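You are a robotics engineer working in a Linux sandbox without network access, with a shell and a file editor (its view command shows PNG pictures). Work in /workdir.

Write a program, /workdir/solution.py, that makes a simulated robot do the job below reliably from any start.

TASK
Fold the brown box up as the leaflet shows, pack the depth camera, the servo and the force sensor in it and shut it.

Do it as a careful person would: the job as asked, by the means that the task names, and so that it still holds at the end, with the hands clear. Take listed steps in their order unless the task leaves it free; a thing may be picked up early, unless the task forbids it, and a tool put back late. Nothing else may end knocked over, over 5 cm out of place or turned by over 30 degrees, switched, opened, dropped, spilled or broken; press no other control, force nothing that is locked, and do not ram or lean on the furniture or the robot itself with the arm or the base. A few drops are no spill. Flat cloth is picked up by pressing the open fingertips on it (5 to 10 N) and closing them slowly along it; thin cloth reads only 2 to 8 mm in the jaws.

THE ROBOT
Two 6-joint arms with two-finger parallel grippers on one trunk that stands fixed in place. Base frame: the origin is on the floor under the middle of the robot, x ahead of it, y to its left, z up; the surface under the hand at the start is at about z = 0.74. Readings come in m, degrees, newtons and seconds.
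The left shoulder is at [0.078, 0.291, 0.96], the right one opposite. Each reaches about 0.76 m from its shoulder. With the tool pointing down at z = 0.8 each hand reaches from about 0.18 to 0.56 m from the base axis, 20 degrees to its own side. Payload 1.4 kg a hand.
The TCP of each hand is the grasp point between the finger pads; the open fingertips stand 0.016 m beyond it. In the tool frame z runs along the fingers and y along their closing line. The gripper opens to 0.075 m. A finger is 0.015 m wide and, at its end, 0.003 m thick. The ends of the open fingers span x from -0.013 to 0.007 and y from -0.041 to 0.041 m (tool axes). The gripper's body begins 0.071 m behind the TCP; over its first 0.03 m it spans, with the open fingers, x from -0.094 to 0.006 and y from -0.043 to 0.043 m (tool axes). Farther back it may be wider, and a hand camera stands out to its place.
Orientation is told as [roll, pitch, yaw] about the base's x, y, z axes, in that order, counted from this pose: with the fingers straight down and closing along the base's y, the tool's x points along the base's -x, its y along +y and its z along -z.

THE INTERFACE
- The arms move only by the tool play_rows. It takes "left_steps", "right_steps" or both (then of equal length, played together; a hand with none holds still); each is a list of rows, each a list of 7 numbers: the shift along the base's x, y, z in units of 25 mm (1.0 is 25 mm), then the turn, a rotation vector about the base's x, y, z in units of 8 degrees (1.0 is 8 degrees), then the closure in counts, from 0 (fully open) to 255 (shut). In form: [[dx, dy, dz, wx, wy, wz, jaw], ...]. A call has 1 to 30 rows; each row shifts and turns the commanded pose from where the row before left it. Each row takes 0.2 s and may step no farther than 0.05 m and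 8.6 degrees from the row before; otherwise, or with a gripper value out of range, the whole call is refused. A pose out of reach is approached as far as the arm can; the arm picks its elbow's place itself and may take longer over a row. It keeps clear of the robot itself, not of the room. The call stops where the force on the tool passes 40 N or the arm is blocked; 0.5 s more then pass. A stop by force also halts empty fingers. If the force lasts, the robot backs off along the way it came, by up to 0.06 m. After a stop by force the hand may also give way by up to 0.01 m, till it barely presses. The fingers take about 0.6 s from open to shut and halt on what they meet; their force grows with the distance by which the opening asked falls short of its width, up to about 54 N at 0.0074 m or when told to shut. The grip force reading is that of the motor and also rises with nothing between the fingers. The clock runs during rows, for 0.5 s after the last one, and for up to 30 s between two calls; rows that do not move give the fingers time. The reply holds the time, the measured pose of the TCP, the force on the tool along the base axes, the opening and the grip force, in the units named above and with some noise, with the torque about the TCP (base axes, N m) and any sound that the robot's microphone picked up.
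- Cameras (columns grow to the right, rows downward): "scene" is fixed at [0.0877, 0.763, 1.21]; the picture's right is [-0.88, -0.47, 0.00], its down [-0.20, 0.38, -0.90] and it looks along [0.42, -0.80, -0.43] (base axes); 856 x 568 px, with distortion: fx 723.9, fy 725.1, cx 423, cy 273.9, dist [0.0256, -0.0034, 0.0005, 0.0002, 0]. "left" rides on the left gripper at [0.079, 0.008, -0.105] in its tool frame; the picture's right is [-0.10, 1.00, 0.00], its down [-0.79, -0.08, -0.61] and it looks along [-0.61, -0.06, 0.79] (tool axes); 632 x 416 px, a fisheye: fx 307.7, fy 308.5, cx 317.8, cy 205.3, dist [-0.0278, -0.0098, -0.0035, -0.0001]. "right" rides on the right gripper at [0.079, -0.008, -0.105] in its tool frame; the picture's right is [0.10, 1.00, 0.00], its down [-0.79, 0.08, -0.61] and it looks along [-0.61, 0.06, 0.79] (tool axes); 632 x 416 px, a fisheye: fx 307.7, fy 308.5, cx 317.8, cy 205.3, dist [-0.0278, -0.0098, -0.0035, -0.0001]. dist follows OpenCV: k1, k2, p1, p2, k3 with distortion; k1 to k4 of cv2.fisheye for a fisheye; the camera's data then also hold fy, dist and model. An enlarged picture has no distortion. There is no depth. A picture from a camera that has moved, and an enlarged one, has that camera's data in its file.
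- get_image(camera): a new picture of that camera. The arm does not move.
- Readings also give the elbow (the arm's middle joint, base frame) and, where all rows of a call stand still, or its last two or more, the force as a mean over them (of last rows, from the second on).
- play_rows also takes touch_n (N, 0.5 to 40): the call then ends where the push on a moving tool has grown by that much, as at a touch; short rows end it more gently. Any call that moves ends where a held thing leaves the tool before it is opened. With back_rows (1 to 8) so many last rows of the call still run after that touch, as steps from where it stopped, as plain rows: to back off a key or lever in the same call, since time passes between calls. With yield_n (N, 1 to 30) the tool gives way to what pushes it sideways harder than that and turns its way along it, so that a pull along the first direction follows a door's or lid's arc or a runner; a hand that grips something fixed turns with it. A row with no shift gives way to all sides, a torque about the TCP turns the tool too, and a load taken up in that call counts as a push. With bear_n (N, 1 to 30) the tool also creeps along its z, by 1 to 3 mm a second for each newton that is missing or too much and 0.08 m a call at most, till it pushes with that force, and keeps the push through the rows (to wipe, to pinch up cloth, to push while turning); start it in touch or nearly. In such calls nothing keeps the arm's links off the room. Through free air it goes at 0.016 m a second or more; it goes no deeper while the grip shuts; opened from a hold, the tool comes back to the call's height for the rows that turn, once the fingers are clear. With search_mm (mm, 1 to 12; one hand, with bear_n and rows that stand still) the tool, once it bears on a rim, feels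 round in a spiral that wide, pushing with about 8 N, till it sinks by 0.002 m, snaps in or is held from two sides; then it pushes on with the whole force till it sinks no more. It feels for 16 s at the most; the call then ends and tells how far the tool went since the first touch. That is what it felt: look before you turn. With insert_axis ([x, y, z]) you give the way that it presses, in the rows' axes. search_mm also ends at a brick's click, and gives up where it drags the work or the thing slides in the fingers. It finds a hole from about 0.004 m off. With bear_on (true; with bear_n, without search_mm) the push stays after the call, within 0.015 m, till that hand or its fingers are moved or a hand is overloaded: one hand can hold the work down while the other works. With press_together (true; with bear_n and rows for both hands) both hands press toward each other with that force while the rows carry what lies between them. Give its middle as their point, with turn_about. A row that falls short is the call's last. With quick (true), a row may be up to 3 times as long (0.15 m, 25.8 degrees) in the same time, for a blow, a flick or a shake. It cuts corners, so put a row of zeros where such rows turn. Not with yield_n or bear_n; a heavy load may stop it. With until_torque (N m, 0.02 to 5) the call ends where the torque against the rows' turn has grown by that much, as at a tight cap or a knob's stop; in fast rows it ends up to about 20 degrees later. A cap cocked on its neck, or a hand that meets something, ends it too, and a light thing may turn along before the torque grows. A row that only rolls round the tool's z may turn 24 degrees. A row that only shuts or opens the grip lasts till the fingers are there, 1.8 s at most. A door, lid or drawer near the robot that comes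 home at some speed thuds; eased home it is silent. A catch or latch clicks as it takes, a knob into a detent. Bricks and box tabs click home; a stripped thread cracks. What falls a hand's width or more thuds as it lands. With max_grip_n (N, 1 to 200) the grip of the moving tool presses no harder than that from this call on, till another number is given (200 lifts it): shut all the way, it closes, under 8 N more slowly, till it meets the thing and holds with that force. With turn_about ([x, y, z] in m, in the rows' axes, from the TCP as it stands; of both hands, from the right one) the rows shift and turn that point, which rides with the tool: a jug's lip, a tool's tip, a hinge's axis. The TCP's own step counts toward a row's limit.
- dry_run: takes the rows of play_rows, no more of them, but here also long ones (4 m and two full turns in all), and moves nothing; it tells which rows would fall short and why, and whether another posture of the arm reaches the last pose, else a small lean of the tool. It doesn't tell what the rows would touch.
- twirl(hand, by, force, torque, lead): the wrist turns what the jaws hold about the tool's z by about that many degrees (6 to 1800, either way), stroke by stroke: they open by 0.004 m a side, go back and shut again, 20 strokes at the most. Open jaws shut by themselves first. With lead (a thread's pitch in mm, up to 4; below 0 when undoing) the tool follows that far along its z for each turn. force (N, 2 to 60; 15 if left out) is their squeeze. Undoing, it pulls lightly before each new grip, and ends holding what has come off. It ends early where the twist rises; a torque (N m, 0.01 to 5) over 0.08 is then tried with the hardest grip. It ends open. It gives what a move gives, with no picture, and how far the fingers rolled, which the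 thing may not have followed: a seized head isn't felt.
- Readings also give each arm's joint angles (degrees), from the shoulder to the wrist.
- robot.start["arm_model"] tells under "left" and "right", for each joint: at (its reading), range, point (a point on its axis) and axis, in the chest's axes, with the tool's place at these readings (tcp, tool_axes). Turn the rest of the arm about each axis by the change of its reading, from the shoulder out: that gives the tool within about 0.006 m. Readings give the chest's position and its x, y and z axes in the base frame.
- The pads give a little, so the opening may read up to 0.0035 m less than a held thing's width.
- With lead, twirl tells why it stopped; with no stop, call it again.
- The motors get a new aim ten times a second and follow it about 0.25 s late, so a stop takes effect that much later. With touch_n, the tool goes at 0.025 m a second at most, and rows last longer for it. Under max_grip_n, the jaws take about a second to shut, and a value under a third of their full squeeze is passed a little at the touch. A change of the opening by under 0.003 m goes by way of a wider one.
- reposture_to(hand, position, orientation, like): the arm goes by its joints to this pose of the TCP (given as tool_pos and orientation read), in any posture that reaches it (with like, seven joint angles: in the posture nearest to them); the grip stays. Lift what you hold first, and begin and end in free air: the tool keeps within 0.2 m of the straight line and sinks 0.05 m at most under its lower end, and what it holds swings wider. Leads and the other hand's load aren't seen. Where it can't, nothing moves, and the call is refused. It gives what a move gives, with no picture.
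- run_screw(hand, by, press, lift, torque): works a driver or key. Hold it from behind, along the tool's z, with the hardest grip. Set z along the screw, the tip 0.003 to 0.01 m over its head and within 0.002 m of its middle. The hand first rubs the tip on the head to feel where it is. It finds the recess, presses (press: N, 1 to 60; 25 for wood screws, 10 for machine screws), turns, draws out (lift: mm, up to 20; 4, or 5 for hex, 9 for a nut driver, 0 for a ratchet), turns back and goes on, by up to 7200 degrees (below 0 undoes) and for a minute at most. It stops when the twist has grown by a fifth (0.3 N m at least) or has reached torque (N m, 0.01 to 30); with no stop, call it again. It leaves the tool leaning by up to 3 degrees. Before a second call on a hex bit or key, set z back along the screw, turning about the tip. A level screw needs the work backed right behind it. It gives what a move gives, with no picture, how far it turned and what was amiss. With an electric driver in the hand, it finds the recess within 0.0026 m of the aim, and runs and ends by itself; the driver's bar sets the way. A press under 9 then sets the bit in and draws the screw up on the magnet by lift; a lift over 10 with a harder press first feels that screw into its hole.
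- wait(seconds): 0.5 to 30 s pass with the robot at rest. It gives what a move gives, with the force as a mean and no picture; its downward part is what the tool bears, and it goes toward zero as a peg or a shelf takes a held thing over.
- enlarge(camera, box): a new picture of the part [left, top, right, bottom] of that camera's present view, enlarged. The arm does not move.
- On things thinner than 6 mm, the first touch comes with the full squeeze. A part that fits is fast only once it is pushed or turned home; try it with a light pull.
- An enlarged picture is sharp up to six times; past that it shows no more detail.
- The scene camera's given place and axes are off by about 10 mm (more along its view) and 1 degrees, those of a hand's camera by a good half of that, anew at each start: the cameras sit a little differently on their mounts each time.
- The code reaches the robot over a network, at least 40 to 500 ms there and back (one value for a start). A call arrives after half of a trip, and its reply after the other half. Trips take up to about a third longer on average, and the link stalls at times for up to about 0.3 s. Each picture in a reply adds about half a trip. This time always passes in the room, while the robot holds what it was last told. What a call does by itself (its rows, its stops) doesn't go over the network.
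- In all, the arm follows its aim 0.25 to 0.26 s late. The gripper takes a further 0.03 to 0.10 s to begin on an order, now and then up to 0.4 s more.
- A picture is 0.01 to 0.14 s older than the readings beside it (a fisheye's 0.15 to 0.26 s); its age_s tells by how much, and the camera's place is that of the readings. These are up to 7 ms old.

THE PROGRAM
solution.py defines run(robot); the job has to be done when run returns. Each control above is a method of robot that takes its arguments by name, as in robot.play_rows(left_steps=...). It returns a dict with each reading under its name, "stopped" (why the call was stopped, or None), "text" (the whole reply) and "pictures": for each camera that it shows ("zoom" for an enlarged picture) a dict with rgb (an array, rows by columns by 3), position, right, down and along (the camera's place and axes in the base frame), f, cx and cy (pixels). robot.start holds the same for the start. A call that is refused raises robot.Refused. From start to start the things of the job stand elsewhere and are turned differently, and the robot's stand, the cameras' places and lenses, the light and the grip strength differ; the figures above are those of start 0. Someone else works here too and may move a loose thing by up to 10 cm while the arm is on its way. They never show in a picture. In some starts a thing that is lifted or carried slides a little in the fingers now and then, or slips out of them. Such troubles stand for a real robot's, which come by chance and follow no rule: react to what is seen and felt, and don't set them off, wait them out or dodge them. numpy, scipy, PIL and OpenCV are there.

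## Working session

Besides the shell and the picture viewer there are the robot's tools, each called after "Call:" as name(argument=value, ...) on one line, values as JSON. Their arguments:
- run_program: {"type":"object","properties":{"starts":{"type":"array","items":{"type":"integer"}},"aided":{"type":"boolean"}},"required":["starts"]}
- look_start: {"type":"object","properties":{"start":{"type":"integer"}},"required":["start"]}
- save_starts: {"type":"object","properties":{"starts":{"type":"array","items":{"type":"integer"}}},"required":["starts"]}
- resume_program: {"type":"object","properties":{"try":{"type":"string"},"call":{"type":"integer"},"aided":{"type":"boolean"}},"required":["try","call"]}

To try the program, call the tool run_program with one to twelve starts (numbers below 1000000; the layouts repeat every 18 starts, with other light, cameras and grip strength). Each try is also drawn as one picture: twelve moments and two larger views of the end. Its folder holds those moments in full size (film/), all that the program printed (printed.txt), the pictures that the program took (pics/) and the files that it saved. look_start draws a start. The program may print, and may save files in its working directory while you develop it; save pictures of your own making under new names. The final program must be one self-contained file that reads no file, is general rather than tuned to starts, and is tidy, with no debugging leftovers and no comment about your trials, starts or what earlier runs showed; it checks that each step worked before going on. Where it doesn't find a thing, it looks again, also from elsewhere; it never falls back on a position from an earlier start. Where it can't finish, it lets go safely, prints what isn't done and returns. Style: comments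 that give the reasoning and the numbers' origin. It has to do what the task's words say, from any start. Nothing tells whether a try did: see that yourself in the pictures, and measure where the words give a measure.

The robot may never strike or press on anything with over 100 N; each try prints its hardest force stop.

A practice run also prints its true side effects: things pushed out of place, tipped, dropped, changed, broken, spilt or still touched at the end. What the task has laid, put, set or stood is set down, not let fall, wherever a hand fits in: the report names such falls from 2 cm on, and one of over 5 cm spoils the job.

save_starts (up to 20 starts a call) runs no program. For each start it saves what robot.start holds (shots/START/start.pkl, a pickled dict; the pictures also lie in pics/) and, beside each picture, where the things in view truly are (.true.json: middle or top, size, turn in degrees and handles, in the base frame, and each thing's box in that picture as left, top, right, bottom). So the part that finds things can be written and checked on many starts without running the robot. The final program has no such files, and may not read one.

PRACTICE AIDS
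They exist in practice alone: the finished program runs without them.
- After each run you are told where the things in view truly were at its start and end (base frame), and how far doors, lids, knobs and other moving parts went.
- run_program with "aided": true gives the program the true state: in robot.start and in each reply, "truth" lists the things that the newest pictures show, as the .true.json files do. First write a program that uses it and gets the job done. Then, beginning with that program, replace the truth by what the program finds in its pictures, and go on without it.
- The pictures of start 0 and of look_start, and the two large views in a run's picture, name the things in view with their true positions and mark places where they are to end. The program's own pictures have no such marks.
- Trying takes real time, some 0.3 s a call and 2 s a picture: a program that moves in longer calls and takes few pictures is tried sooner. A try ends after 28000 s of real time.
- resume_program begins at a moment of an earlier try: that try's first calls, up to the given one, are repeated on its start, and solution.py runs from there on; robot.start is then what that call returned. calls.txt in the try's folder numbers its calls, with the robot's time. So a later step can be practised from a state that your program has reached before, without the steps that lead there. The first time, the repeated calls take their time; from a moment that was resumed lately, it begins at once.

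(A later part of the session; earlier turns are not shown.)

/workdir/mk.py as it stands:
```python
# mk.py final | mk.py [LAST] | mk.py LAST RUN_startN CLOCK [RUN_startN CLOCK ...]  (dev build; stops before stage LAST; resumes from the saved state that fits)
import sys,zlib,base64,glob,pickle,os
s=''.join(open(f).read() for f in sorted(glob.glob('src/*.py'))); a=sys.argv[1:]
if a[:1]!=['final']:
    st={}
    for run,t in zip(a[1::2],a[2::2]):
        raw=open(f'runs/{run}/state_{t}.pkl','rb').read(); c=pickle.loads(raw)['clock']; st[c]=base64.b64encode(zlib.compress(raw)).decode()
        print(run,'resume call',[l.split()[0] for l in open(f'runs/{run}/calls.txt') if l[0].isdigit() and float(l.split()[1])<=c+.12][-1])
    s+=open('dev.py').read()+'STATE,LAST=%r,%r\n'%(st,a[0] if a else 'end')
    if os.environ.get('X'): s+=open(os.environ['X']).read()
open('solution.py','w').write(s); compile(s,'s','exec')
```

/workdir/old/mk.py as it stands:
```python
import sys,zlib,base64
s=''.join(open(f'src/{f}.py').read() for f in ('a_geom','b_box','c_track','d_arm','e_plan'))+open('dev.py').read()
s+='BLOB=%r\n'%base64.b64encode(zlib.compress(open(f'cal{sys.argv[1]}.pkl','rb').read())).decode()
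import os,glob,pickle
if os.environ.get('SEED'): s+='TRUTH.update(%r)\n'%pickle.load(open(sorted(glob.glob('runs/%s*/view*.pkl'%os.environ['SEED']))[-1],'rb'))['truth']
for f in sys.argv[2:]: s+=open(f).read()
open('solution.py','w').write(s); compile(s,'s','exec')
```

```bash
cd /workdir && cat src/g_work.py; python3 mk.py && (time python3 fake.py 6 8 11 2>&1 | tail -20)
```

```text
# ---------------------------------------------------------------- getting about
class Worker(Rig):
    """The robot, with what it knows of the table: it looks, and takes its hands to their work."""

    def __init__(self, robot, start):
        super().__init__(robot, start)
        self.casts = {}
        self.leaflet, self.edge = np.zeros((0, 3)), None
        self.things = {}               # name: x, y, yaw as last seen

    @property
    def box(self):
        return self.tracker.shape()

    def angle(self, name):
        return self.box.angle[PANELS[name].index]

    def other(self, arm):
        return self.arms[1 - arm.eye]

    def other_balls(self, arm, extra=0.0):
        middles, radii = arm_balls(self.other(arm), self.other(arm).q)
        return middles, radii + extra

    def on_table(self, points):
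        """How far (mm) points lie behind the table's edge."""
        return (points[..., :2] @ self.edge[0] - self.edge[1]) / MM

    # ---- looking

    def view(self, arm):
        self.rest()
        alone = arm.gap > OPEN - 3 and self.parked(self.other(arm))
        return View(arm.eye, self.picture(arm), arm.q, self.casts[arm.eye], alone * self.tracker.unhidden[arm.eye])

    def tour(self, poses, middle=(0, 0)):
        """Pictures from poses (x, y, z, yaw, lean) of the left hand and the mirrored ones of the right."""
        shots = []
        for x, y, z, yaw, lean in poses:
            aims = [Aim([middle[0] + x, middle[1] + y * arm.side, z],
                        turn(X, -lean * arm.side) @ turn(Z, yaw * arm.side) @ DOWN, OPEN) for arm in self.arms]
            self.play({arm: joint_line([arm.q, loose_joints(arm, aim)], OPEN) for arm, aim in zip(self.arms, aims)})
            self.wait(0.7)
            shots += [(arm.eye, self.picture(arm), arm.q) for arm in self.arms]
        return shots

    def overview(self):
        """Views of the whole table from high above it."""
        shots = self.tour([(0.32, 0.24, 1.02, 0, 0), (0.34, 0.27, 1.0, 80, 0), (0.4, 0.24, 1.0, -45, 0),
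                           (0.4, 0.18, 0.98, -90, 0)])
        for eye in (0, 1):
            self.casts.setdefault(eye, tint([shot[1] for shot in shots[eye::2]]))
        return [View(*shot, self.casts[shot[0]]) for shot in shots]

    def locate_box(self, views):
        tracker = self.tracker
        place = Map(tracker, views, cell=6 * MM).find_box(tracker.x[tracker.BOX])
        if place is None:
            raise Trouble('the box is not to be seen')
        tracker.x[tracker.PLACE] = place
        tracker.loosen()

    def survey(self):
        """Finds all that is on the table. The flat blank serves as a target to calibrate the arms on."""
        views = self.overview()
        self.locate_box(views)
        middle = np.clip(self.box.point('base', [0, 55, 0])[:2], [0.38, -0.1], [0.48, 0.1])
        low = [(-0.03, 0.15, 0.9, -90, 20), (-0.06, 0.13, 0.84, -10, 30), (-0.05, 0.19, 0.86, 70, 0), (-0.06, 0.2, 0.95, 0, 0)]
        views += [View(*shot, self.casts[shot[0]]) for shot in self.tour(low, middle)]
        for eye in (0, 1):
            self.tracker.see_fingers(views[eye::2])
        if sum(self.tracker.follow(view) for view in views) < len(views) / 2:
            raise Trouble('the blank does not look as it should')
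        table = Map(self.tracker, views)
        self.leaflet, self.edge = table.find_leaflet(), table.find_edge()
        self.note_things(table)

    def note_things(self, table):
        table.allowed = self.on_table(table.places) > 10
        places = {name: table.find_thing(name) for name in THINGS}
        self.things = {name: place for name, place in places.items() if place is not None}

    def look_round(self):
        """Finds the box and the things anew, after something was not as expected."""
        self.park(*self.arms)
        views = self.overview()
        self.locate_box(views)
        for name in list(PANELS)[1:]:
            # The narrow top is too small to be told from the inner wall that hangs on it.
            if (self.angle(name) > 5 or self.tracker.spread(name) > 3) and name not in ('top', *self.tracker.fixed):
                self.tracker.guess(name, self.angle(name), 25)
        if not self.tracker.follow(*views[::-1]):
            raise Trouble('the box does not look as it should')
        self.note_things(Map(self.tracker, views))

    def look(self, arm, guesses=(), views=()):
        """Brings the box up to date from where a hand is, or from views that it has just taken.
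        guesses: (crease, its likely angle, give or take)."""
        for guess in guesses:
            self.tracker.guess(*guess)
        self.tracker.loosen()
        if not self.tracker.follow(*views or [self.view(arm)]):
            raise Trouble('the box is not as it was expected')

    # ---- finding room

    def obstacles(self, touched=()):
        """Points on all that stands up from the table, but for what is to be touched."""
        box = box_points(self.box, touched)
        things = [thing_points(name, place) for name, place in self.things.items() if name not in touched]
        return np.vstack([box[box[:, 2] > TABLE + 8 * MM], self.leaflet, *things])

    def clearance(self, arm, q, gap, points, balls):
        """The least room (mm) that a posture leaves to points, to balls, to the table and to the trunk."""
        p, R = arm.pose(q)
        own = arm_balls(arm, q)
        return min(hand_distance(p, R, gap, points).min(initial=99), apart((own[0][5:], own[1][5:]), (points, 0)) + 10,
                   (hand_corners(p, R, gap)[:, 2].min() - TABLE) / MM - CARD, apart(own, balls) - 3,
                   2 * (off_trunk(*arm.chain.forward(q)[:2]) - self.shy))

    @staticmethod
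    def postures(arm, aims):
        """Joint angles for the aims, or None if a joint would come within 2 degrees of its limit."""
        postures = [home_joints(arm, aims[0])]
        for aim in aims:
            postures.append(arm.joints(aim, postures[-1]))
            if arm.chain.ease(postures[-1]) < 2 or arm.chain.margin(postures[-1] + arm.strain(postures[-1], aim)) < 1:
                return None
        return postures[1:]

    def choose(self, plan, options, touched=(), busy=NO_BALLS):
        """The best of options (cost, arm, settings) for plan(box, *settings), which gives aims.
        Joints near their limits and less than 10 mm of room add to the cost."""
        box, points, best = self.box, self.obstacles(touched), (40, None)
        for cost, arm, settings in sorted(options, key=lambda option: option[0]):
            if cost >= best[0]:
                break
            aims = plan(box, *settings)
            aims = aims[:-1:len(aims) // 8 + 1] + aims[-1:]
            postures = self.postures(arm, aims)
            if postures:
                margin = min(map(arm.chain.ease, postures))
                room = min(self.clearance(arm, q, aim.gap, points, busy) for q, aim in zip(postures, aims))
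                cost += 0.6 * max(0, 12 - margin) + 1.5 * max(0, 10 - room)
                if cost < best[0]:
                    best = cost, Action(arm, plan, settings, postures)
                    self.rated = cost, margin, room
        if best[1] is None:
            raise OutOfReach('no posture reaches the work')
        return best[1]

    def route(self, arm, aim):
        """The shortest of a few ways to an aim that keeps clear of everything."""
        here, goal = Aim(*arm.pose(), aim.gap), loose_joints(arm, aim)
        points, balls = self.obstacles(), self.other_balls(arm)
        stops = [[]]
        for height in (0.83, 0.88, 0.97):
            ups = [loose_joints(arm, end.moved(Z * max(0, height - end.p[2]) * part), q)
                   for end, q, part in ((here, arm.q, 0.5), (here, arm.q, 1), (aim, goal, 1), (aim, goal, 0.5))]
            aside = loose_joints(arm, self.parking(arm))
            stops += [ups, ups[:2] + [np.r_[aside[:5], q[5]] for q in (arm.q, goal)] + ups[2:]]

        def room(q):
            return min(self.clearance(arm, q, aim.gap, points, balls), (arm.pose(q)[0][2] - TIP - TABLE) / MM)

        def cost(way):
            # Near the box the steps are short, so that no thin wall fits between two of them.
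            postures = [arm.q]
            for q, _ in way:
                low = min(arm.pose(end)[0][2] for end in (postures[-1], q)) < points[:, 2].max(initial=TABLE) + 0.04
                postures += list(np.linspace(postures[-1], q, 5 if low else 2)[1:])
            return len(way) + 8 * max(0, enough - min(map(room, postures[1:])))

        enough, best = min(10, room(arm.q) - 1, room(goal) - 1), (np.inf, None)
        for way in sorted((joint_line([arm.q, *between, goal], aim.gap) for between in stops), key=len):
            if len(way) < best[0]:
                best = min(best, (cost(way), way), key=lambda rated: rated[0])
        return best[1]

    def travel(self, arm, aim):
        self.ease_off(arm)
        arm.lead = np.zeros(6)
        for _ in range(2):
            if not self.play({arm: self.route(arm, aim)}):
                break
            # Rows are steps from the robot's command, which can't be read. In free air it is where the hand is.
            self.rest()
            if norm(arm.read_p - arm.told_p) < 0.014 and norm(rotvec(arm.read_R @ arm.told_R.T)) < 0.07:
                return
            arm.resync()
        raise Trouble(f'the {arm.name} arm was held up on its way')

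    def ease_off(self, arm):
        """Takes a pressing hand off the box without dragging it."""
        if arm.pressing:
            arm.pressing, arm.spots = False, None
            here = Aim(*arm.pose(), arm.told_gap)
            self.play({arm: [(arm.q, here.gap), (loose_joints(arm, here.moved(Z * 0.03), arm.q), here.gap)]}, step=15)

    @staticmethod
    def parking(arm):
        return Aim([0.25, 0.42 * arm.side, 0.98], DOWN, OPEN)

    def parked(self, arm):
        return norm(arm.pose()[0] - self.parking(arm).p) < 0.04

    def park(self, *arms):
        for arm in arms:
            if not self.parked(arm):
                self.travel(arm, self.parking(arm).slack(arm.told_gap))

    def begin(self, action):
        """Takes the hand to the action's first aim, looks at the box from there, and gives the aims
        for the box as seen: what is left of the arm's errors is the same in the look and in the work."""
        arm = action.arm
        for _ in range(2):
            first = action.aims(self.box)[0]
            self.travel(arm, first)
            self.look(arm)
            aims = action.aims(self.box)
            if norm(aims[0].p - first.p) < 0.015:
                self.settle(arm, aims[0])
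                return aims
        raise Trouble('the box was moved')

    def alone(self, plan, options, touched=()):
        """Chooses and begins an action that needs only one hand."""
        action = self.choose(plan, options, touched)
        self.park(self.other(action.arm))
        return action, self.begin(action)

    def hold_down(self, action, spots, press):
        """The other hand pins the box to the table at one of spots, out of the action's way."""
        arm, busy = self.other(action.arm), action.balls()
        if arm.pressing and arm.spots == spots and apart(arm_balls(arm, arm.q), busy) > 15:
            return
        self.park(action.arm)

        def plan(box, spot, yaw, lean):
            at = box.point(spot[0], [*spot[1:], CARD])
            aim = tip_aim(at, leaning(arm, at, yaw, lean), 0, force=-press * Z)
            return [aim.slack().moved(Z * 0.05), aim]

        options = [(0.1 * lean + 0.01 * abs(yaw) + rank, arm, (spot, yaw, lean))
                   for rank, spot in enumerate(spots) for yaw in (0, 45, -45, 90, -90) for lean in (0, 15, 25)]
        aim = self.begin(self.choose(plan, options, [spot[0] for spot in spots], (busy[0], busy[1] + 0.008)))[1]
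        self.bear(arm, aim)
        arm.pressing, arm.spots = True, spots
6 clock 866 cpu 27 LIMIT 0 TRUNK 0 aside 0
8 clock 899 cpu 38 LIMIT 0 TRUNK 0 aside 2
11 clock 899 cpu 37 LIMIT 0 TRUNK 0 aside 1
real	1m47.351s
user	1m33.227s
sys	0m0.221s
```

```bash
cd /workdir && cat src/c_track.py src/d_room.py
```

```text
# ---------------------------------------------------------------- seeing
APEXES = np.array([[4.7, -39.8, 16], [4.7, 39.8, 16]]) * MM    # the open fingers' corners, tool axes


def tint(pictures):
    """A camera's colour cast. The white table is the bluest large thing that it sees."""
    rgb = np.float32([picture['rgb'][::4, ::4] for picture in pictures]).reshape(-1, 3)
    rgb = rgb[rgb.max(1) < 245]
    white = np.median(rgb[rgb[:, 2] >= np.percentile(rgb[:, 2], 85)], 0)
    return white / white.mean()


def brownness(rgb):
    """Card gives about 0.2 in any light, the table and the fingers about 0."""
    return (rgb[..., 0] - rgb[..., 2]) / (rgb.sum(-1) + 20)


def square(size):
    return np.ones((size, size), np.uint8)


class View:
    """A picture of a hand's camera, with the arm's joints at that time. clear: where no hand can be."""

    def __init__(self, eye, picture, q, cast, clear=0):
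        self.eye, self.q, self.lens = eye, q, Lens(picture)
        self.rgb = rgb = cv2.GaussianBlur(np.float32(picture['rgb']), (0, 0), 0.6) / np.float32(cast)
        soft = cv2.GaussianBlur(rgb, (0, 0), 1.0)
        card = (brownness(soft) > 0.1) & (soft[..., 1] > 0.55 * soft[..., 0]) & (soft[..., 0] > 20)
        level = max(np.percentile(np.r_[0, soft[..., 0][card]], 70), 0.6 * np.percentile(soft, 95))
        # Hands hide what lies behind them, so nothing is concluded where the picture is dark grey.
        dark = np.uint8(~card & (soft.max(2) < 0.56 * level))
        dark = cv2.dilate(cv2.morphologyEx(dark, cv2.MORPH_OPEN, square(5)), square(7), borderValue=1)
        self.free = np.float32(1 - dark * (1 - clear))
        self.card = (2 * np.float32(card) - 1) * self.free      # 1 card, -1 something else, 0 hidden


def edge_scores(view, at, normal, band, offsets, cut):
    """How well each edge's picture, shifted along its normal by each offset, is explained
    by: card, then a dark cut of band pixels, then anything else."""
    if len(at) == 0:
        return np.zeros((0, len(offsets)))
    blur = max(1.0, 0.8 * (offsets[1] - offsets[0]))
    s = -3 * blur + np.linspace(0, 1, 12) * (band[:, None] + 6 * blur)
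    card = 0.5 - 0.5 * np.tanh(0.85 * s / blur)
    beyond = 0.5 + 0.5 * np.tanh(0.85 * (s - band[:, None]) / blur)
    model = card + np.where(cut, 0.4, 1.0)[:, None] * (1 - card - beyond)
    basis = np.linalg.qr(np.stack([model, beyond], -1))[0]
    along = s[:, None, :, None] + offsets[None, :, None, None]
    pixels = at[:, None, None] + normal[:, None, None] * along
    seen = sample(view.rgb, pixels).astype(float)
    mean = seen.mean(2)
    gain = ((basis.transpose(0, 2, 1)[:, None] @ seen) ** 2).sum((2, 3)) / 12 - (mean ** 2).sum(-1)
    is_card = np.clip((brownness(seen[:, :, :2].mean(2)) - 0.06) / 0.05, 0, 1)
    return np.sqrt(np.maximum(gain, 0)) / (norm(mean) + 30) * is_card * sample(view.free, pixels[:, :, 8])


def finger_apex(bright, near):
    """The pixel of a fingertip, in the brightest of many pictures: only the hand stays dark."""
    left, top, zoom = int(near[0]) - 45, int(near[1]) - 40, 4
    patch = cv2.resize(bright[top:top + 100, left:left + 90], None, fx=zoom, fy=zoom)
    level = (np.percentile(patch[-20 * zoom:], 10) + np.median(patch[:50 * zoom])) / 2
    labels = cv2.connectedComponents(np.uint8(patch < level))[1]
    rows, cols = np.nonzero(labels == np.bincount(labels[-1], minlength=2)[1:].argmax() + 1)
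    tip = np.array([cols[rows < rows.min() + 3 * zoom].mean(), rows.min()])
    return (tip + 0.5) / zoom - 0.5 + [left, top]


class Tracker:
    """One iterated Kalman filter for both arms' errors and the box's state."""

    ARM = len(Chain.SPREAD)
    BOX = slice(2 * ARM, 2 * ARM + 5 + len(PANELS))
    PLACE = BOX.start + np.array([0, 1, 5])
    JITTER = np.r_[[0.5 * MM] * 3, [0.002] * 3]     # what the error model leaves unexplained

    def __init__(self, chains, mounts):
        self.chains, self.mounts, self.unhidden, self.fixed = chains, mounts, {}, {}
        self.x = np.r_[Chain.USUAL, Chain.USUAL, np.zeros(11 + len(PANELS))]
        self.cov = np.diag(np.r_[Chain.SPREAD, Chain.SPREAD, [1e-4] * (5 + len(PANELS)), self.JITTER] ** 2)

    def arm_slice(self, eye):
        return slice(eye * self.ARM, (eye + 1) * self.ARM)

    def errors(self, eye):
        return self.x[self.arm_slice(eye)]

    def shape(self):
        return Shape(self.x[self.BOX].copy())

    def reset(self, index, value, spread):
        self.x[index] = value
        self.cov[index, :] = self.cov[:, index] = 0
        self.cov[index, index] = np.square(spread)

    def crease(self, name):
        return self.BOX.start + 5 + PANELS[name].index

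    def spread(self, name):
        """How unsure a crease's angle is, in degrees."""
        return np.degrees(np.sqrt(self.cov[self.crease(name), self.crease(name)]))

    def guess(self, name, angle, spread):
        self.reset(self.crease(name), np.radians(angle), np.radians(spread))

    def loosen(self):
        """Since the last look the box may have been moved, and its bent creases may have crept."""
        self.reset(self.PLACE, self.x[self.PLACE], [0.02, 0.02, 0.1])
        creases = np.arange(self.BOX.start + 6, self.BOX.stop)
        self.cov[creases, creases] += (0.02 * (np.abs(self.x[creases]) > 0.02)) ** 2
        self.fix(self.fixed)

    def fix(self, angles):
        """From now on these creases can't move."""
        self.fixed = angles
        for name, angle in angles.items():
            self.guess(name, angle, 0.5)

    def camera(self, view, x=None):
        """The camera's true place and axes, and its twist for each entry of the state."""
        x = self.x if x is None else x
        err, chain = x[self.arm_slice(view.eye)], self.chains[view.eye]
        p, R, axes, points = chain.true(view.q, err)
        at, facing = self.mounts[view.eye]
        R = rot(x[-3:]) @ R
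        place = p + x[-6:-3] + R @ (at + err[17:20])
        twists = np.zeros((6, len(x)))
        twists[:, self.arm_slice(view.eye)] = np.hstack([
            spins(axes, points), shifts(np.eye(3)), spins(np.eye(3), points[0]),
            (spins(axes, points) * chain.levers(p, R, axes, points))[:, 1:], shifts(R.T), spins(R.T, place)])
        twists[:, -6:] = np.hstack([shifts(np.eye(3)), spins(np.eye(3), p)])
        return place, R @ rot(err[20:23]) @ facing, twists

    def correct(self, H, miss, noise):
        """A plain Kalman step for measurements that differ by miss from what was expected."""
        gain = self.cov @ H.T @ np.linalg.inv(H @ self.cov @ H.T + np.eye(len(miss)) * noise ** 2)
        self.x += gain @ miss
        self.cov -= gain @ H @ self.cov
        self.cov = (self.cov + self.cov.T) / 2

    def see_fingers(self, views):
        """Ties a camera to its hand by where its views show the open fingertips."""
        eye, lens, bright = views[0].eye, views[0].lens, np.max([view.rgb.max(2) for view in views], 0)
        self.unhidden[eye] = np.float32(cv2.erode(np.uint8(bright > 0.55 * np.percentile(bright, 75)), square(9)))
        at, facing = self.mounts[eye]
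        mount = np.arange(17, 23) + eye * self.ARM

        def apexes(err):
            return lens.pixels((APEXES - at - err[:3]) @ rot(err[3:]) @ facing).ravel()

        now = apexes(self.x[mount])
        H = np.zeros((4, len(self.x)))
        H[:, mount] = np.array([apexes(self.x[mount] + 1e-5 * way) - now for way in np.eye(6)]).T / 1e-5
        self.correct(H, np.r_[finger_apex(bright, now[:2]), finger_apex(bright, now[2:])] - now, 0.7)

    @staticmethod
    def silhouette(view, state):
        place, axes = view.camera
        shape, drawn = Shape(state), np.zeros(view.card.shape, np.uint8)
        points = np.einsum('nij,nj->ni', shape.R[RIM_PANEL], RIM_AT) + shape.t[RIM_PANEL]
        pixels = np.int32(view.lens.pixels((points - place) @ axes) * 4)
        for loop in np.split(pixels, np.flatnonzero(np.diff(RIM_PANEL)) + 1):
            cv2.fillPoly(drawn, [loop], 1, shift=2)
        return drawn

    def overlap(self, view, state):
        """How well the box's silhouette in a state covers the card in the view, in pixels."""
        drawn = self.silhouette(view, state)
        return cv2.mean(view.card, drawn)[0] * cv2.countNonZero(drawn)

    def slide(self, view, x, first):
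        """Moves the box over the table, in steps from first down, till its silhouette fits."""
        x = x.copy()
        view.camera = self.camera(view, x)[:2]
        state, best = x[self.BOX], self.overlap(view, x[self.BOX])
        way = Shape(state).R[0][:2, 0]
        # Shifts, and turns about the front wall, the base and the lid.
        moves = np.array([[1, 0, 0], [0, 1, 0], [0.7, 0.7, 0], [0.7, -0.7, 0]] + [[*way * k, 6] for k in (-0.7, 0, 1)])
        while first > 1.5 * MM:
            tries = np.tile(state, (2 * len(moves), 1))
            tries[:, [0, 1, 5]] += np.vstack([moves, -moves]) * first
            scores = [self.overlap(view, tried) for tried in tries]
            if max(scores) > best + 30:
                state[:], best = tries[np.argmax(scores)], max(scores)
            else:
                first /= 2
        return x

    def expect(self, view, x, panels=None):
        """The edges that the view should show in state x, and how they move with the state."""
        place, axes, twists = self.camera(view, x)
        shape = Shape(x[self.BOX])
        rim, far, out, along, use = shape.edges(place)

        def pixels(points):
            return view.lens.pixels((points - place) @ axes)

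        use &= sample(view.free, pixels(rim)) > 0.99
        keep = np.flatnonzero(use if panels is None else use & panels[EDGE_PANEL])
        nearer = rim[keep] + np.where(EDGE_CUT[keep, None], -out[keep], 4 * unit(place - rim[keep])) * MM
        keep = keep[~shape.hides(place, nearer, EDGE_PANEL[keep])]
        rim, far, out, along = rim[keep], far[keep], out[keep], along[keep]
        at = pixels(rim)
        slope = np.stack([pixels(rim + 1e-5 * way) - at for way in np.eye(3)], -1) / 1e-5
        normal = unit(np.einsum('nij,nj->ni', slope, along))[:, ::-1] * [1, -1]
        pull = np.einsum('ni,nij->nj', normal, slope)
        sign = np.sign((pull * out).sum(1))[:, None]
        normal, pull = normal * sign, pull * sign
        band = np.abs(dot(pull, far - rim))
        # A panel seen edge-on shows only its cut: then whichever side has card counts as its face.
        beyond = at + normal * band[:, None]
        swap = ((dot(out, unit(cross(cross(along, place - rim), along))) > 0.98)
                & (sample(view.card, beyond + 3 * normal) > sample(view.card, at - 3 * normal)))[:, None]
        at, normal, pull = np.where(swap, beyond, at), np.where(swap, -normal, normal), np.where(swap, -pull, pull)
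        wrench = np.hstack([pull, cross(rim, pull)])
        H = -wrench @ twists
        H[:, self.BOX] = wrench @ shape.twists() * np.c_[np.ones((len(keep), 6)), HANGS_ON[EDGE_PANEL[keep]]]
        return keep, at, normal, band, H

    def scan(self, view, x, name, angles, panels):
        """How well a view bears out each of a crease's angles, going by the edges of some panels."""
        x, k, scores = x.copy(), self.crease(name), []
        view.camera = self.camera(view, x)[:2]
        for x[k] in angles:
            keep, at, normal, band, _ = self.expect(view, x, panels)
            edges = edge_scores(view, at, normal, band, np.arange(-1.5, 1.6, 1), EDGE_CUT[keep]).max(1)
            crowd = np.exp(-(norm(at[:, None] - at) / 6) ** 2).sum(1)
            scores.append(((np.clip(edges / 0.12, 0, 1.5) - 0.35) / crowd).sum() + self.overlap(view, x[self.BOX]) / 60)
        return np.array(scores)

    def fit(self, view, x, reach, panels=None):
        """Fits the state to the view's edges, sought within each reach (pixels) in turn.
        Gives the state, its covariance, the edges in view and which of them were found."""
        x, prior = x.copy(), np.linalg.inv(self.cov)
        for radius in reach:
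            keep, at, normal, band, H = self.expect(view, x, panels)
            step = max(0.5, radius / 12)
            offsets = np.arange(-radius, radius + 0.01, step)
            score = edge_scores(view, at, normal, band, offsets, EDGE_CUT[keep])
            # Beyond an edge of the silhouette there should be no more card.
            view.camera, beyond = self.camera(view, x)[:2], at + normal * (band[:, None] + 4)
            outer = sample(self.silhouette(view, x[self.BOX]), beyond) == 0
            farther = beyond[:, None, None] + normal[:, None, None] * (offsets[:, None] + [1, 5, 9])[..., None]
            score *= 1 - 0.7 * outer[:, None] * (sample(view.card, farther).max(2) > 0)
            best = np.clip((score * (1 - 0.4 * (offsets / radius) ** 2)).argmax(1), 1, len(offsets) - 2)
            low, top, high = (score[np.arange(len(keep)), best + k] for k in (-1, 0, 1))
            miss = offsets[best] + step * np.clip(0.5 * (high - low) / np.maximum(2 * top - low - high, 1e-6), -1, 1)
            trust = np.clip((top - 0.02) / 0.06, 0, 1)
            # Neighbouring points err alike, so each counts for less than its own noise would allow.
            noise, change = max(2.0, radius / 2), np.zeros(len(x))
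            for scale in (4, 2, 1, 1, 1):
                left = miss - H @ change
                weight = trust / (1 + (left / (scale * max(0.8, radius / 6))) ** 2) ** 2 / noise ** 2
                info = prior + (H.T * weight) @ H
                change = np.linalg.solve(info, (H.T * weight) @ miss + prior @ (self.x - x))
            x += change
        return x, np.linalg.inv(info), keep, (np.abs(left) < 1.5) & (trust > 0.3), outer

    def follow(self, *views):
        """Updates the state from views of the box at rest. False, with nothing changed, if none bears it out."""
        def hanging(names):
            return HANGS_ON[:, [PANELS[name].index - 1 for name in names]].any(1)

        doubt = [name for name in list(PANELS)[1:] if self.spread(name) > 5]
        before, fits = (self.x.copy(), self.cov.copy()), [self.x] * len(views)
        for first in (16 * MM, 64 * MM):
            self.reset(np.arange(-6, 0), 0, self.JITTER)
            fits = [self.fit(view, self.slide(view, x, first), (14, 8, 5), ~hanging(doubt))[0] for view, x in zip(views, fits)]
            for done, name in enumerate(doubt, 1):
                k, spread = self.crease(name), np.radians(self.spread(name))
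                angles = self.x[k] + np.arange(-3 * spread, 3 * spread, np.radians(2))
                angles, panels = angles[(angles > -0.4) & (angles < 2.2)], hanging([name]) & ~hanging(doubt[done:])
                scores = sum(self.scan(view, x, name, angles, panels) for view, x in zip(views, fits))
                for x in fits:
                    x[k] = angles[np.argmax(scores - ((angles - self.x[k]) / spread) ** 2)]
                self.reset(k, x[k], np.radians(2.5))
            borne = False
            for view, x in zip(views, fits):
                self.reset(np.arange(-6, 0), 0, self.JITTER)
                x, cov, keep, found, outer = self.fit(view, x, (8, 5, 3, 3))
                view.last = x, keep, found, outer
                if found[outer].sum() > max(40, 0.7 * outer.sum()):
                    self.x, self.cov, borne = x, cov, True
            if borne:
                return True
            self.x, self.cov = before[0].copy(), before[1].copy()
        return False


# ---------------------------------------------------------------- finding things on the table
def patch(x, y, half_x, half_y):
    """Points (m) that fill a rectangle given in mm."""
    return (np.mgrid[-half_x:half_x + 0.1:2, -half_y:half_y + 0.1:2].reshape(2, -1).T + [x, y]) * MM


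def ring(radius):
    angles = np.linspace(0, 2 * np.pi, 48, endpoint=False)
    return np.c_[np.cos(angles), np.sin(angles)] * radius * MM


def frame(half_x, half_y):
    """Points along a rectangle's four sides, as many on each."""
    run, ends = np.tile(np.linspace(-0.7, 0.7, 12), 2), np.repeat([1, -1], 12)
    return np.vstack([np.c_[run, ends], np.c_[ends, run]]) * [half_x, half_y] * MM


# name: half its size in mm (the jaws close along the second), and its looks as
# (colour, height in mm, points, weight): where that colour should be, and where it should not.
THINGS = {
    'depth camera': ((44, 13), [('black', 19, patch(0, 0, 38, 7), 1), ('black', 19, frame(49, 19), -1),
                                ('black', 19, np.vstack([patch(x, 0, 5, 4) for x in (-52, 52)]), -1)]),
    'servo': ((27, 21), [('purple', 20, patch(0, 0, 18, 4), 0.7), ('purple', 20, frame(27, 13), -0.5),
                         ('black', 20, np.vstack([patch(0, y, 18, 2) for y in (-13, 13)]), 0.3),
                         ('black', 20, frame(32, 27), -0.4)]),
    'force sensor': ((24, 24), [('red', 10, ring(21), 1), ('red', 10, ring(32), -0.7)]),
}
LEAFLET_LEAN = np.radians(30)      # the leaflet is an A3 sheet that leans back on a stand


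def colour_mask(view, colour):
    soft = cv2.GaussianBlur(view.rgb, (0, 0), 1.0)
    r, g, b = soft.transpose(2, 0, 1)
    if colour == 'red':
        red = cv2.morphologyEx(np.uint8(r > 1.65 * g + 8), cv2.MORPH_CLOSE, square(7))
        for rim in cv2.findContours(red, cv2.RETR_EXTERNAL, cv2.CHAIN_APPROX_SIMPLE)[0]:
            cv2.fillConvexPoly(red, cv2.convexHull(rim), 1)       # the ring and the plate in it
        return red
    if colour == 'purple':
        return (b > 1.2 * g + 6) & (r > 1.02 * g)
    return r < 0.5 * cv2.morphologyEx(r, cv2.MORPH_CLOSE, square(91))


class Map:
    """A grid of places over the table, onto which views are thrown at any height."""

    def __init__(self, tracker, views, middle=(0.52, 0), half=(0.42, 0.68), cell=4 * MM):
        self.views, self.cell, self.allowed = views, cell, True
        self.cameras = [tracker.camera(view)[:2] for view in views]
        self.unhidden = [tracker.unhidden.get(view.eye) for view in views]
        lines = [np.arange(at - by, at + by, cell) for at, by in zip(middle, half)]
        self.places = np.stack(np.meshgrid(*lines, [TABLE], indexing='ij'), -1)[:, :, 0]

    def share(self, images, shown, height):
        """The images' mean on the level at a height (mm); near views count for more."""
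        total, count = 0, 0.5
        for image, seen, view, (place, axes) in zip(images, shown, self.views, self.cameras):
            rays = (self.places + Z * height * MM - place) @ axes
            pixels, weight = view.lens.pixels(rays), norm(rays) ** -3
            total += weight * sample(np.float32(image * seen), pixels)
            count += weight * sample(seen, pixels)
        return np.float32(total / count)

    def card(self, height):
        return self.share([view.card for view in self.views], [view.free for view in self.views], height)

    def colour(self, colour, height):
        return self.share([colour_mask(view, colour) for view in self.views], self.unhidden, height)

    def match(self, parts, yaws):
        """The best score of a pattern of (map, points, weight), and its x, y and yaw."""
        found = []
        for yaw in np.radians(yaws):
            score = 0
            for image, points, weight in parts:
                cells = np.rint(points @ rot(Z * yaw)[:2, :2].T / self.cell).astype(int)
                reach = np.abs(cells).max()
                kernel = np.zeros((2 * reach + 1,) * 2, np.float32)
                np.add.at(kernel, tuple(cells.T + reach), weight / len(points))
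                score += cv2.filter2D(image, -1, kernel, borderType=cv2.BORDER_CONSTANT)
            score = cv2.GaussianBlur(score, (0, 0), 2 * MM / self.cell) * self.allowed
            found.append((score.max(), *self.places.reshape(-1, 3)[score.argmax(), :2], yaw))
        return max(found)[0], np.array(max(found)[1:])

    def find_box(self, state):
        """The place of the box, folded as in state, or None."""
        shape = Shape(np.r_[0, 0, -TABLE, 0, 0, 0, state[6:]])
        grid = np.mgrid[-140:140:7, -170:280:7, 0:1].reshape(3, -1).T
        points = np.vstack([shape.point(name, grid[inside(panel.outline, grid * MM)]) for name, panel in PANELS.items()])
        level = np.rint(points[:, 2] / 0.025) * 25
        score, place = self.match([(self.card(height), points[level == height, :2], np.mean(level == height))
                                   for height in set(level)], range(0, 360, 4))
        return place if score > 0.4 else None

    def find_thing(self, name):
        """A thing's place, or None."""
        (long, wide), looks = THINGS[name]
        maps = {key: self.colour(*key) for key in {look[:2] for look in looks}}
        score, place = self.match([(maps[look[:2]], *look[2:]) for look in looks], range(0, 180 if long > wide else 1, 4))
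        self.score = score
        return place if score > 0.35 else None

    def find_leaflet(self):
        """Points all over the leaflet, found by its four brown drawings and the paper beside them."""
        sin, cos = np.sin(LEAFLET_LEAN), np.cos(LEAFLET_LEAN)
        parts = []
        for up, brown, paper in ((40, (100, -100), (160, 50, -50, -150)), (70, (100, -100), (160, 30, -50, -150)),
                                 (145, (-151,), (-206, -101)), (223, (147,), (203, 98))):
            for spots, weight in ((brown, 1), (paper, -0.25)):
                points = np.vstack([patch(up * sin, across, 0, 18 * abs(weight)) for across in spots])
                parts.append((self.card(up * cos), points, weight * len(spots) / 9))
        score, (x, y, yaw) = self.match(parts, range(-70, 71, 3))
        self.score = score
        up, across = np.mgrid[0:305:16j, -210:210:22j].reshape(2, -1) * MM
        points = np.c_[up * sin, across, up * cos] @ rot(Z * yaw).T + [x, y, TABLE]
        return points if score > 0.45 else points[:0]

    def find_edge(self):
        """The table's near edge, where the dark floor begins: its normal and its distance from the origin."""
        light = self.share([view.rgb[..., 0] / np.percentile(view.rgb, 95) for view in self.views], self.unhidden, 0)
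        x, y, yaw = self.match([(light, patch(10 * s, 0, 2, 350), s) for s in (1, -1)], range(-60, 61))[1]
        inward = np.array([np.cos(yaw), np.sin(yaw)])
        return inward, inward @ [x, y]
```

```bash
cd /workdir && cat src/h_carry.py; cat dev.py
```

```text
# ---------------------------------------------------------------- moving the things and the blank
def laid(points, place):
    """2-D points of the flat blank, or of a thing, when it lies at place (x, y, yaw)."""
    return points[:, :2] @ rot(Z * place[2])[:2, :2].T + place[:2]


class Packer(Worker):
    GRIP = 30          # N: ample for things of 0.1 kg, and gentle on them

    def work_place(self):
        """Where the blank is best worked on: straight across the robot, where both arms reach all
        its creases, as far as the table's edge and the leaflet allow."""
        now = self.tracker.x[Tracker.PLACE]
        ideal = np.array([0.41, -0.07 * np.sign(np.cos(now[2])), np.rint(now[2] / np.pi) * np.pi])
        borne = np.array(mirrored([(92, -120), (92, 69), (87, 242)])) * MM       # what is pressed on
        foot = self.leaflet[self.leaflet[:, 2] < TABLE + 0.01, :2]

        def cost(off):
            room = norm(laid(RIM_AT, ideal + off)[:, None] - foot).min(initial=1) / MM
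            return (((off / [0.03, 0.06, 0.25]) ** 2).sum() + max(0, 30 - room) / 3
                    + max(0, 12 - self.on_table(laid(borne, ideal + off)).min()) / 3)

        return ideal + min(np.mgrid[-0.05:0.11:17j, -0.14:0.14:15j, -0.8:0.8:21j].reshape(3, -1).T, key=cost)

    def drag_way(self):
        """The blank's places on its way to the work place. It is drawn off the leaflet before it turns."""
        now, part = self.tracker.x[Tracker.PLACE], np.linspace(0, 1, 9)[:, None]
        return now + (self.place - now) * part ** [0.7 if self.place[0] < now[0] else 1.3, 1, 1.2]

    def off_place(self):
        """How far (mm) the box's ends are from where they are to be."""
        ends = np.array([(0, -0.1), (0, 0.2)])
        return norm(laid(ends, self.place) - laid(ends, self.tracker.x[Tracker.PLACE])).max() / MM

    def drag(self):
        """Slides the box to its work place under the fingertips of both hands, which grip the
        card about three times as well as the card grips the table."""
        press, box, ways = 15, self.box, {}
        spots = np.array([(0, -95 if self.angle('front') < 5 else 0), (0, 180)]) * MM
        places = self.drag_way()
        for arm, spot in zip(self.roles(), spots):
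            path = np.array([[*laid(spot[None], place)[0], box.t[0][2] + CARD * MM] for place in places])
            turns = np.degrees(places[:, 2] - places[4, 2])

            def plan(_, yaw, lean):
                return [tip_aim(at, turn(Z, by) @ leaning(arm, path[4], yaw, lean), 0) for at, by in zip(path, turns)]

            options = [(0.1 * abs(lean - 15) + 0.02 * abs(yaw), arm, (yaw, lean))
                       for yaw in (0, 45, -45, 90, -90) for lean in (0, 15, 25, 35)]
            ways[arm] = self.choose(plan, options).aims(box)
        self.park(self.roles()[0])
        for arm in self.roles()[::-1]:
            self.travel(arm, ways[arm][0].moved(Z * 0.05))
        self.look(arm)
        if norm(self.box.t[0] - box.t[0]) > 0.015:
            return
        for arm, aims in ways.items():
            arm.pressing = True
            self.bear(arm, aims[0].pushing(-press * Z))
        # The hands are soft sideways: each is told a pull, which grows as long as it lags.
        pulls, starts = {arm: 0.45 * press for arm in ways}, {arm: arm.tip() for arm in ways}
        for k in np.minimum(range(1, len(places) + 2), len(places) - 1):
            ahead = {arm: unit(aims[k].at - aims[k - 1].at) for arm, aims in ways.items()}
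            self.play({arm: self.way(arm, [arm.bearing(aims[k].pushing(pulls[arm] * ahead[arm] - press * Z))])
                       for arm, aims in ways.items()}, step=8)
            for arm, aims in ways.items():
                lag = (aims[k].at - aims[0].at - arm.tip() + starts[arm]) @ ahead[arm] / MM + 4
                pulls[arm] = np.clip(pulls[arm] + 0.15 * lag, 0, 0.85 * press)
                arm.keep_up(press)
        self.play({arm: [(arm.q, 0)] + self.way(arm, [Aim(*arm.pose(), 0).moved(Z * 0.06)]) for arm in ways}, step=15)
        for arm in ways:
            arm.pressing = False
            self.look(arm)

    def roles(self):
        """The arm on the side of the front wall, and the one on the side of the lid."""
        return self.arms if self.box.R[0][1, 1] < 0 else self.arms[::-1]

    def in_the_way(self, name, at):
        """Whether a thing at a point would be swept by the blank, or hinder the fingers round it."""
        room = np.array([norm(laid(EDGE_AT, place) - at[:2]).min() for place in self.drag_way()]) / MM - THINGS[name][0][0]
        return room[-1] < 35 or room[1:].min() < min(15, room[0]) or inside(
            laid(np.array(mirrored([(90, -160), (90, 270)])) * MM, self.place), at[:2])

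    def set_aside(self, name):
        """Puts a thing on the nearest free spot that is within easy reach."""
        at = self.things[name]
        others = np.vstack([self.leaflet[:, :2]] + [place[:2] for other, place in self.things.items() if other != name])
        foot, spots = self.arms[int(at[1] < 0)].chain.point[0][:2], []
        for spot in sorted(np.mgrid[0.28:0.55:0.02, -0.5:0.51:0.02].reshape(2, -1).T, key=lambda spot: norm(spot - at[:2])):
            if (len(spots) < 3 and norm(spot - foot) < 0.44 and self.on_table(spot) > 60
                    and norm(others - spot).min(initial=1) > 0.095
                    and not any(self.in_the_way(name, spot + off) for off in ring(15)[::12])):
                spots.append(spot)
        turns = np.radians([0, 40, -40, 80, -80])
        self.carry(name, [(abs(by), lambda box, spot=spot, by=by: np.r_[spot, box.t[0][2], self.things[name][2] + by])
                          for spot in spots for by in turns])

    def pack(self, name):
        """The camera lies along the back wall, the other two side by side before it: that leaves
        room for the fingers round each, and for the wings and the flap along the walls."""
        box = self.box
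        if name == 'depth camera':
            u, v = 0, 33
        else:
            across = {other: box.local(np.r_[place[:2], TABLE])[0] for other, place in self.things.items()}
            mate = ({'servo', 'force sensor'} - {name}).pop()
            u, v = np.copysign(39, -across[mate] if self.packed(mate) else across[name] - across.get(mate, 0)), -13
        turns = np.radians(range(0, 360, 45 if name == 'force sensor' else 180))
        try:
            self.carry(name, [(0, lambda box, by=by: np.r_[box.point('base', [u, v, CARD]), box.state[5] + by]) for by in turns])
        except OutOfReach:
            self.set_aside(name)

    def packed(self, name):
        """Whether a thing was last seen inside the walls, clear of the wings' and the flap's way."""
        return name in self.things and (np.abs(self.box.local(thing_points(name, self.things[name]))[:, :2] - [0, 2]) < [80, 56]).all()

    def see_thing(self, view, name, near):
        """Notes where a view shows a thing, sought within 14 cm of a point."""
        place = Map(self.tracker, [view], near[:2], (0.14, 0.14), 2 * MM).find_thing(name)
        if place is None:
            self.things.pop(name, None)
            raise Trouble(f'the {name} is not where it was expected')
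        self.things[name] = place

    def carry(self, name, goals):
        """Picks a thing up and sets it down at one of goals: (cost, function of the box that gives x, y, z, yaw)."""
        (long, wide), rough = THINGS[name][0], self.things[name]

        def plan(box, yaw, pitch, goal):
            place, to = self.things[name], goal(box)
            own = rough[2] + (place[2] - rough[2] + np.pi / 2) % np.pi - np.pi / 2
            R = facing(rot(Z * own) @ turn(Z, yaw) @ Y, 1, 0, pitch)
            low = (6 + 6 * sind(abs(pitch))) * MM          # the fingertips stay above any card
            take = tip_aim(np.r_[place[:2], box.t[0][2] + low], R, min(OPEN, 2 * wide + 26))
            leave = tip_aim(to[:3] + Z * low, rot(Z * (to[3] - own)) @ R, 2 * wide + 9)
            return [take.slack(OPEN).moved(-R[:, 2] * 0.07), take, leave.moved(Z * 0.055), leave]

        yaws = [(0, yaw) for yaw in range(0, 360, 30)] if long == wide else [
            (0.4 * abs(off), side + off) for side in (0, 180) for off in (0, 15, -15)]
        if name == 'servo':
            yaws += [(cost + 12, yaw + 90) for cost, yaw in yaws]
        arm = self.arms[int(rough[1] < 0)]
        action = self.choose(plan, [(cost + extra + 0.15 * abs(pitch), arm, (yaw, pitch, goal)) for cost, yaw in yaws
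                                    for pitch in (0, 15, 30, 40, 47, -15, -30) for extra, goal in goals], [name])
        self.park(self.other(arm))
        self.travel(arm, action.aims(self.box)[0])
        view = self.view(arm)
        self.see_thing(view, name, rough)
        if norm(self.things[name][:2] - rough[:2]) > 0.025:
            return
        hover, take, over, leave = action.aims(self.box)
        way = self.carry_way(arm, name, take, leave)
        self.settle(arm, hover, 1.5)
        if not self.move(arm, take, step=10, touch_n=15):
            self.move(arm, hover)
            raise Trouble(f'the fingers met something on their way to the {name}')
        self.jaws(arm, 0, max_grip_n=self.GRIP)
        held = 1.2 * wide < arm.gap < 62 and self.play({arm: way}, step=20) and arm.gap > 1.2 * wide
        if held:
            # The box may have been moved meanwhile; if it can't be seen past the thing, it is taken to be where it was.
            self.tracker.loosen()
            self.tracker.follow(self.view(arm))
            over, leave = action.aims(self.box)[2:]
            self.settle(arm, leave.slack(0).moved(Z * (arm.pose()[0][2] - leave.p[2])), 1.5)
            self.move(arm, leave.slack(0).moved(-Z * 2 * MM), step=10, touch_n=12)
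        elif arm.gap > 1.2 * wide:
            self.move(arm, Aim(*arm.pose(), 0).moved(Z * (take.p[2] - arm.pose()[0][2])), step=10, touch_n=12)
        here = Aim(*arm.pose(), min(OPEN, arm.gap + 11))
        self.jaws(arm, here.gap)
        self.play({arm: [(loose_joints(arm, here.moved(Z * up), arm.q), gap)
                         for up, gap in ((0.025, here.gap), (0.05, here.gap), (0.09, OPEN))]}, step=15)
        view = self.view(arm)
        self.tracker.loosen()
        self.tracker.follow(view)
        self.see_thing(view, name, here.p)

    def carry_way(self, arm, name, take, leave):
        """A way for a held thing that stays as low as it can and over the table, in case it
        slips: straight, or round either end of the raised lid."""
        box, points, balls = self.box, self.obstacles([name]), self.other_balls(arm)
        first = arm.joints(take, home_joints(arm, take))
        reach = np.array(THINGS[name][0]) * MM + 0.012
        own = rot(Z * self.things[name][2])
        whole = np.degrees(rotvec(leave.R @ take.R.T)[2])
        # Beside the lid the hand is narrowest with its jaws closing across the box.
        narrow = np.degrees(box.state[5] - np.arctan2(take.R[1, 1], take.R[0, 1]))
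        narrow = (narrow - whole / 2 + 90) % 180 - 90 + whole / 2
        start, end = box.local(take.at)[1], box.local(leave.at)[1]

        def by_way_of(u):
            corners = [np.r_[box.point('base', [u, v, 0])[:2], narrow] for v in (min(start, 200), end) if u]
            corners = [np.r_[take.at[:2], 0], *corners, np.r_[leave.at[:2], whole]]
            stops = [corners[0]] + [stop for a, b in zip(corners, corners[1:])
                                    for stop in np.linspace(a, b, int(norm((b - a) / [0.02, 0.02, 12])) + 2)[1:]]
            q, lifts, aims, cost = first, [], [], 0
            for x, y, by in stops:
                aims.append(tip_aim(np.array([x, y, take.at[2]]), turn(Z, by) @ take.R, leave.gap))
                under = (np.abs((points - aims[-1].at) @ turn(Z, by) @ own)[:, :2] < reach).all(1)
                lift = points[under, 2].max(initial=TABLE + 4 * MM) - TABLE + 0.01
                for lift in np.arange(lift, lift + 0.2, 0.02):
                    q = loose_joints(arm, aims[-1].moved(Z * lift), q)
                    if self.clearance(arm, q, leave.gap, points, balls) > 3:
                        break
                lifts.append(lift)
                cost += 0.02 + lift + 0.3 * (self.on_table(np.array([x, y])) < 15)
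            way = [(first + arm.lead, 0)]
            for k, aim in enumerate(aims):
                way.append((loose_joints(arm, aim.moved(Z * max(lifts[max(0, k - 1):k + 2])), way[-1][0]), 0))
            return cost, way

        ways = []
        for u in (0, 150, -150):
            with suppress(OutOfReach):
                ways.append(by_way_of(u))
        if not ways:
            raise OutOfReach(f'the {name} cannot be carried there')
        return min(ways, key=lambda rated: rated[0])[1]

# ======== development helpers (not part of the final program)
import pickle,zlib,base64,sys,time,traceback
LOG=open('log.txt','w'); TRUTH={}; DEV=dict(clock=0,n=0,job=None)
NAMES={'front wall':'front','wall top':'top','inner wall':'inner','back wall':'back','lid':'lid','lid flap':'flap'}
for _s,_n in ((1,'right'),(-1,'left')):
    for _a,_b in (('side','side'),('front ear','front ear'),('back ear','back ear'),('lid wing','wing')): NAMES[_n+' '+_a]=(_b,_s)
def _r(x):
    if isinstance(x,(float,np.floating)): return '%g'%round(float(x),1)
    if isinstance(x,(tuple,list,np.ndarray)): return '['+' '.join(_r(y) for y in x)+']'
    return getattr(x,'name',None) or ('f' if callable(x) else str(x))
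def log(*a): print('%4d'%DEV['clock'],*[_r(x) for x in a],file=LOG,flush=True)
def tag(n): return n[:2] if isinstance(n,str) else ''.join(w[0] for w in n[0].split())+'+-'[n[1]<0]
def wrap(cls,name):
    def deco(f):
        old=getattr(cls,name); setattr(cls,name,lambda self,*a,**k:f(old,self,*a,**k))
    return deco
def true_angles(): return ' '.join('%s=%.0f'%(tag(n),TRUTH[k]['now']) for k,n in NAMES.items() if k in TRUTH and abs(TRUTH[k]['now']-TRUTH[k].get('was',0))>1.5)
@wrap(Rig,'take')
def _(old,self,reply):
    for t in TRUTH.values(): t['old']=1; t['was']=t.get('now')
    for t in reply.get('truth',[]):
        k=t['name'].replace('brown box ',''); TRUTH[k]=dict(t,old=0,was=TRUTH.get(k,{}).get('now',0))
    if 'clock' not in reply: return reply
    DEV['clock']=reply['clock']; DEV['reply']=reply
    extra=[l[:200] for l in reply.get('text','').split('\n') if l and not l.startswith(('left_','right_','clock','chest','stops so far','stopped in','left joints allow','right joints allow','picture'))]
    if reply.get('stopped') or (extra and not reply.get('pictures')): log('TEXT',reply.get('stopped'),extra)
    return old(self,reply)
@wrap(Rig,'play')
def _(old,self,ways,*a,**k):
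    r=old(self,ways,*a,**k); f=sys._getframe(2)
    while f.f_code.co_name in('move','jaws','<lambda>','_'): f=f.f_back
    log('   .',f.f_code.co_name,*[x for m in ways for x in (m.name[0],self.box.local(m.tip()).round(),m.force.round(),'g',m.gap,round(m.grip))],true_angles()); return r
@wrap(Arm,'resync')
def _(old,self):
    if hasattr(self,'told_p'): log('  resync',self,sys._getframe(2).f_code.co_name,(self.read_p-self.told_p)*1e3,np.degrees(norm(rotvec(self.read_R@self.told_R.T))))
    old(self)
@wrap(Rig,'picture')
def _(old,self,arm):
    reply=self.take(self.robot.get_image(camera=arm.name)); P=reply['pictures'][arm.name]; DEV['n']+=1; P['n']=DEV['n']; return P
@wrap(View,'__init__')
def _(old,self,*a): old(self,*a); self.args=a
@wrap(Tracker,'follow')
def _(old,self,*views):
    view=views[-1]; x,cov=self.x.copy(),self.cov.copy(); ok=old(self,*views); y=self.x if ok else view.last[0]; n=view.args[1]['n']; S=Shape(y[self.BOX])
    pickle.dump(dict(args=view.args,more=[v.args for v in views[:-1]],x=x,cov=cov,truth=TRUTH),open('view%03d.pkl'%n,'wb')); s=''
    for k,nm in NAMES.items():
        a=S.angle[PANELS[nm].index]; t=TRUTH.get(k); c=self.crease(nm); off=t and not t['old'] and abs(t['now']-a)>3
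        if off or np.sqrt(cov[c,c])>.06 or abs(y[c]-x[c])>.04: s+=' %s=%.0f'%(tag(nm),a)+('/%.0f%s'%(t['now'],'?'*t['old']+'!'*bool(off)) if t else '')
    b=TRUTH.get('brown box'); e=np.r_[(y[self.PLACE][:2]-b['centre'][:2])*1e3,(np.degrees(y[self.PLACE][2])-b['yaw']+180)%360-180].round() if b else ''
    log('  look',n,'LR'[view.eye],','.join('%d/%d'%(v.last[2][v.last[3]].sum(),v.last[3].sum()) for v in views)+('' if ok else ' FAIL'),(y[self.PLACE]*[1e3,1e3,57.3]).round(),e,s); return ok
@wrap(Map,'find_thing')
def _(old,self,name):
    p=old(self,name); t=TRUTH.get(name)
    if len(self.views)==1: pickle.dump(dict(args=self.views[0].args,x=DEV['job'].tracker.x,cov=DEV['job'].tracker.cov,truth=TRUTH),open('view%03d.pkl'%self.views[0].args[1]['n'],'wb'))
    log('  thing',DEV['n'],name,'%.2f'%self.score,None if p is None else (p*[1e3,1e3,57.3]).round(),'' if p is None or not t else np.r_[(p[:2]-t['centre'][:2])*1e3,(np.degrees(p[2])-t['yaw']+90)%180-90].round()); return p
@wrap(Worker,'choose')
def _(old,self,plan,*a,**k):
    t=time.process_time(); r=old(self,plan,*a,**k); log('  use',plan.__qualname__.split('.')[1],r.arm,r.settings,self.rated,'%.0fs'%(time.process_time()-t)); return r
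for _n in 'survey drag set_aside pack bite push_ear square_side raise_front crease_top roll_over latch raise_back shut recover'.split():
    @wrap(Job,_n)
    def _(old,self,*a,**k):
        log(old.__name__.upper(),*a); save(self)
        try: return old(self,*a,**k)
        except Exception as e: log('TROUBLE',old.__name__,repr(e),[f.name for f in traceback.extract_tb(e.__traceback__) if f.name not in('_','<lambda>')][1:]); raise
KEEP='casts leaflet edge things place folding clicks'.split()
def save(job):
    T=job.tracker; pickle.dump(dict(stage=DEV['stage'],start=DEV['start'],x=T.x,cov=T.cov,fixed=T.fixed,unhidden={e:np.packbits(m>0,axis=1) for e,m in T.unhidden.items()},job={k:getattr(job,k) for k in KEEP if hasattr(job,k)},truth=TRUTH,arms=[(a.told_gap,a.pressing,a.spots) for a in job.arms],clock=DEV['clock']),open('state_%d.pkl'%DEV['clock'],'wb'))
def experiment(job): pass
def run(robot):
    FIRST='lay_out'
    if STATE:
        D=pickle.loads(zlib.decompress(base64.b64decode(STATE[min(STATE,key=lambda c,t=robot.wait(seconds=.5)['clock']:abs(c+1-t))]))); FIRST=D['stage']; job=Job(robot,D['start']); T=job.tracker
        T.x,T.cov,T.unhidden=D['x'],D['cov'],{e:np.float32(m if m.shape[1]>200 else np.unpackbits(m,axis=1)) for e,m in D['unhidden'].items()}; job.__dict__.update(D['job']); T.fixed=D.get('fixed',LATCHED if job.clicks else {}); TRUTH.update(D['truth'])
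        job.wait(.5)
        for a,d in zip(job.arms,D['arms']): a.told_gap,a.pressing,a.spots=(*d,None)[:3]; a.resync()
        start=D['start']
    else:
        job=Job(robot,robot.start); start=dict(robot.start,pictures={k:{a:b for a,b in P.items() if a!='rgb'} for k,P in robot.start['pictures'].items()})
    DEV['job']=job; names='lay_out sides ears front_wall inner_wall wings back_wall contents lid end'.split()
    try:
        DEV.update(stage=FIRST,start=start)
        if experiment(job): return
        for n in names[names.index(FIRST):]:
            T=job.tracker; log('STAGE',n,float(DEV['clock']))
            DEV.update(stage=n,start=start); save(job)
            if n==LAST: break
            getattr(job,n)()
            if n=='lay_out': log('PLACE',job.place*[1e3,1e3,57.3],'edge',job.edge[0]*100,job.edge[1]*1e3)
        if LAST=='end': job.let_go(); job.park(*job.arms); log('DONE')
    except Exception as e: log('EXC',getattr(job,'undone',''),repr(e),['%s:%d'%(f.name,f.lineno) for f in traceback.extract_tb(e.__traceback__) if f.name not in('_','<lambda>')][-4:])
```

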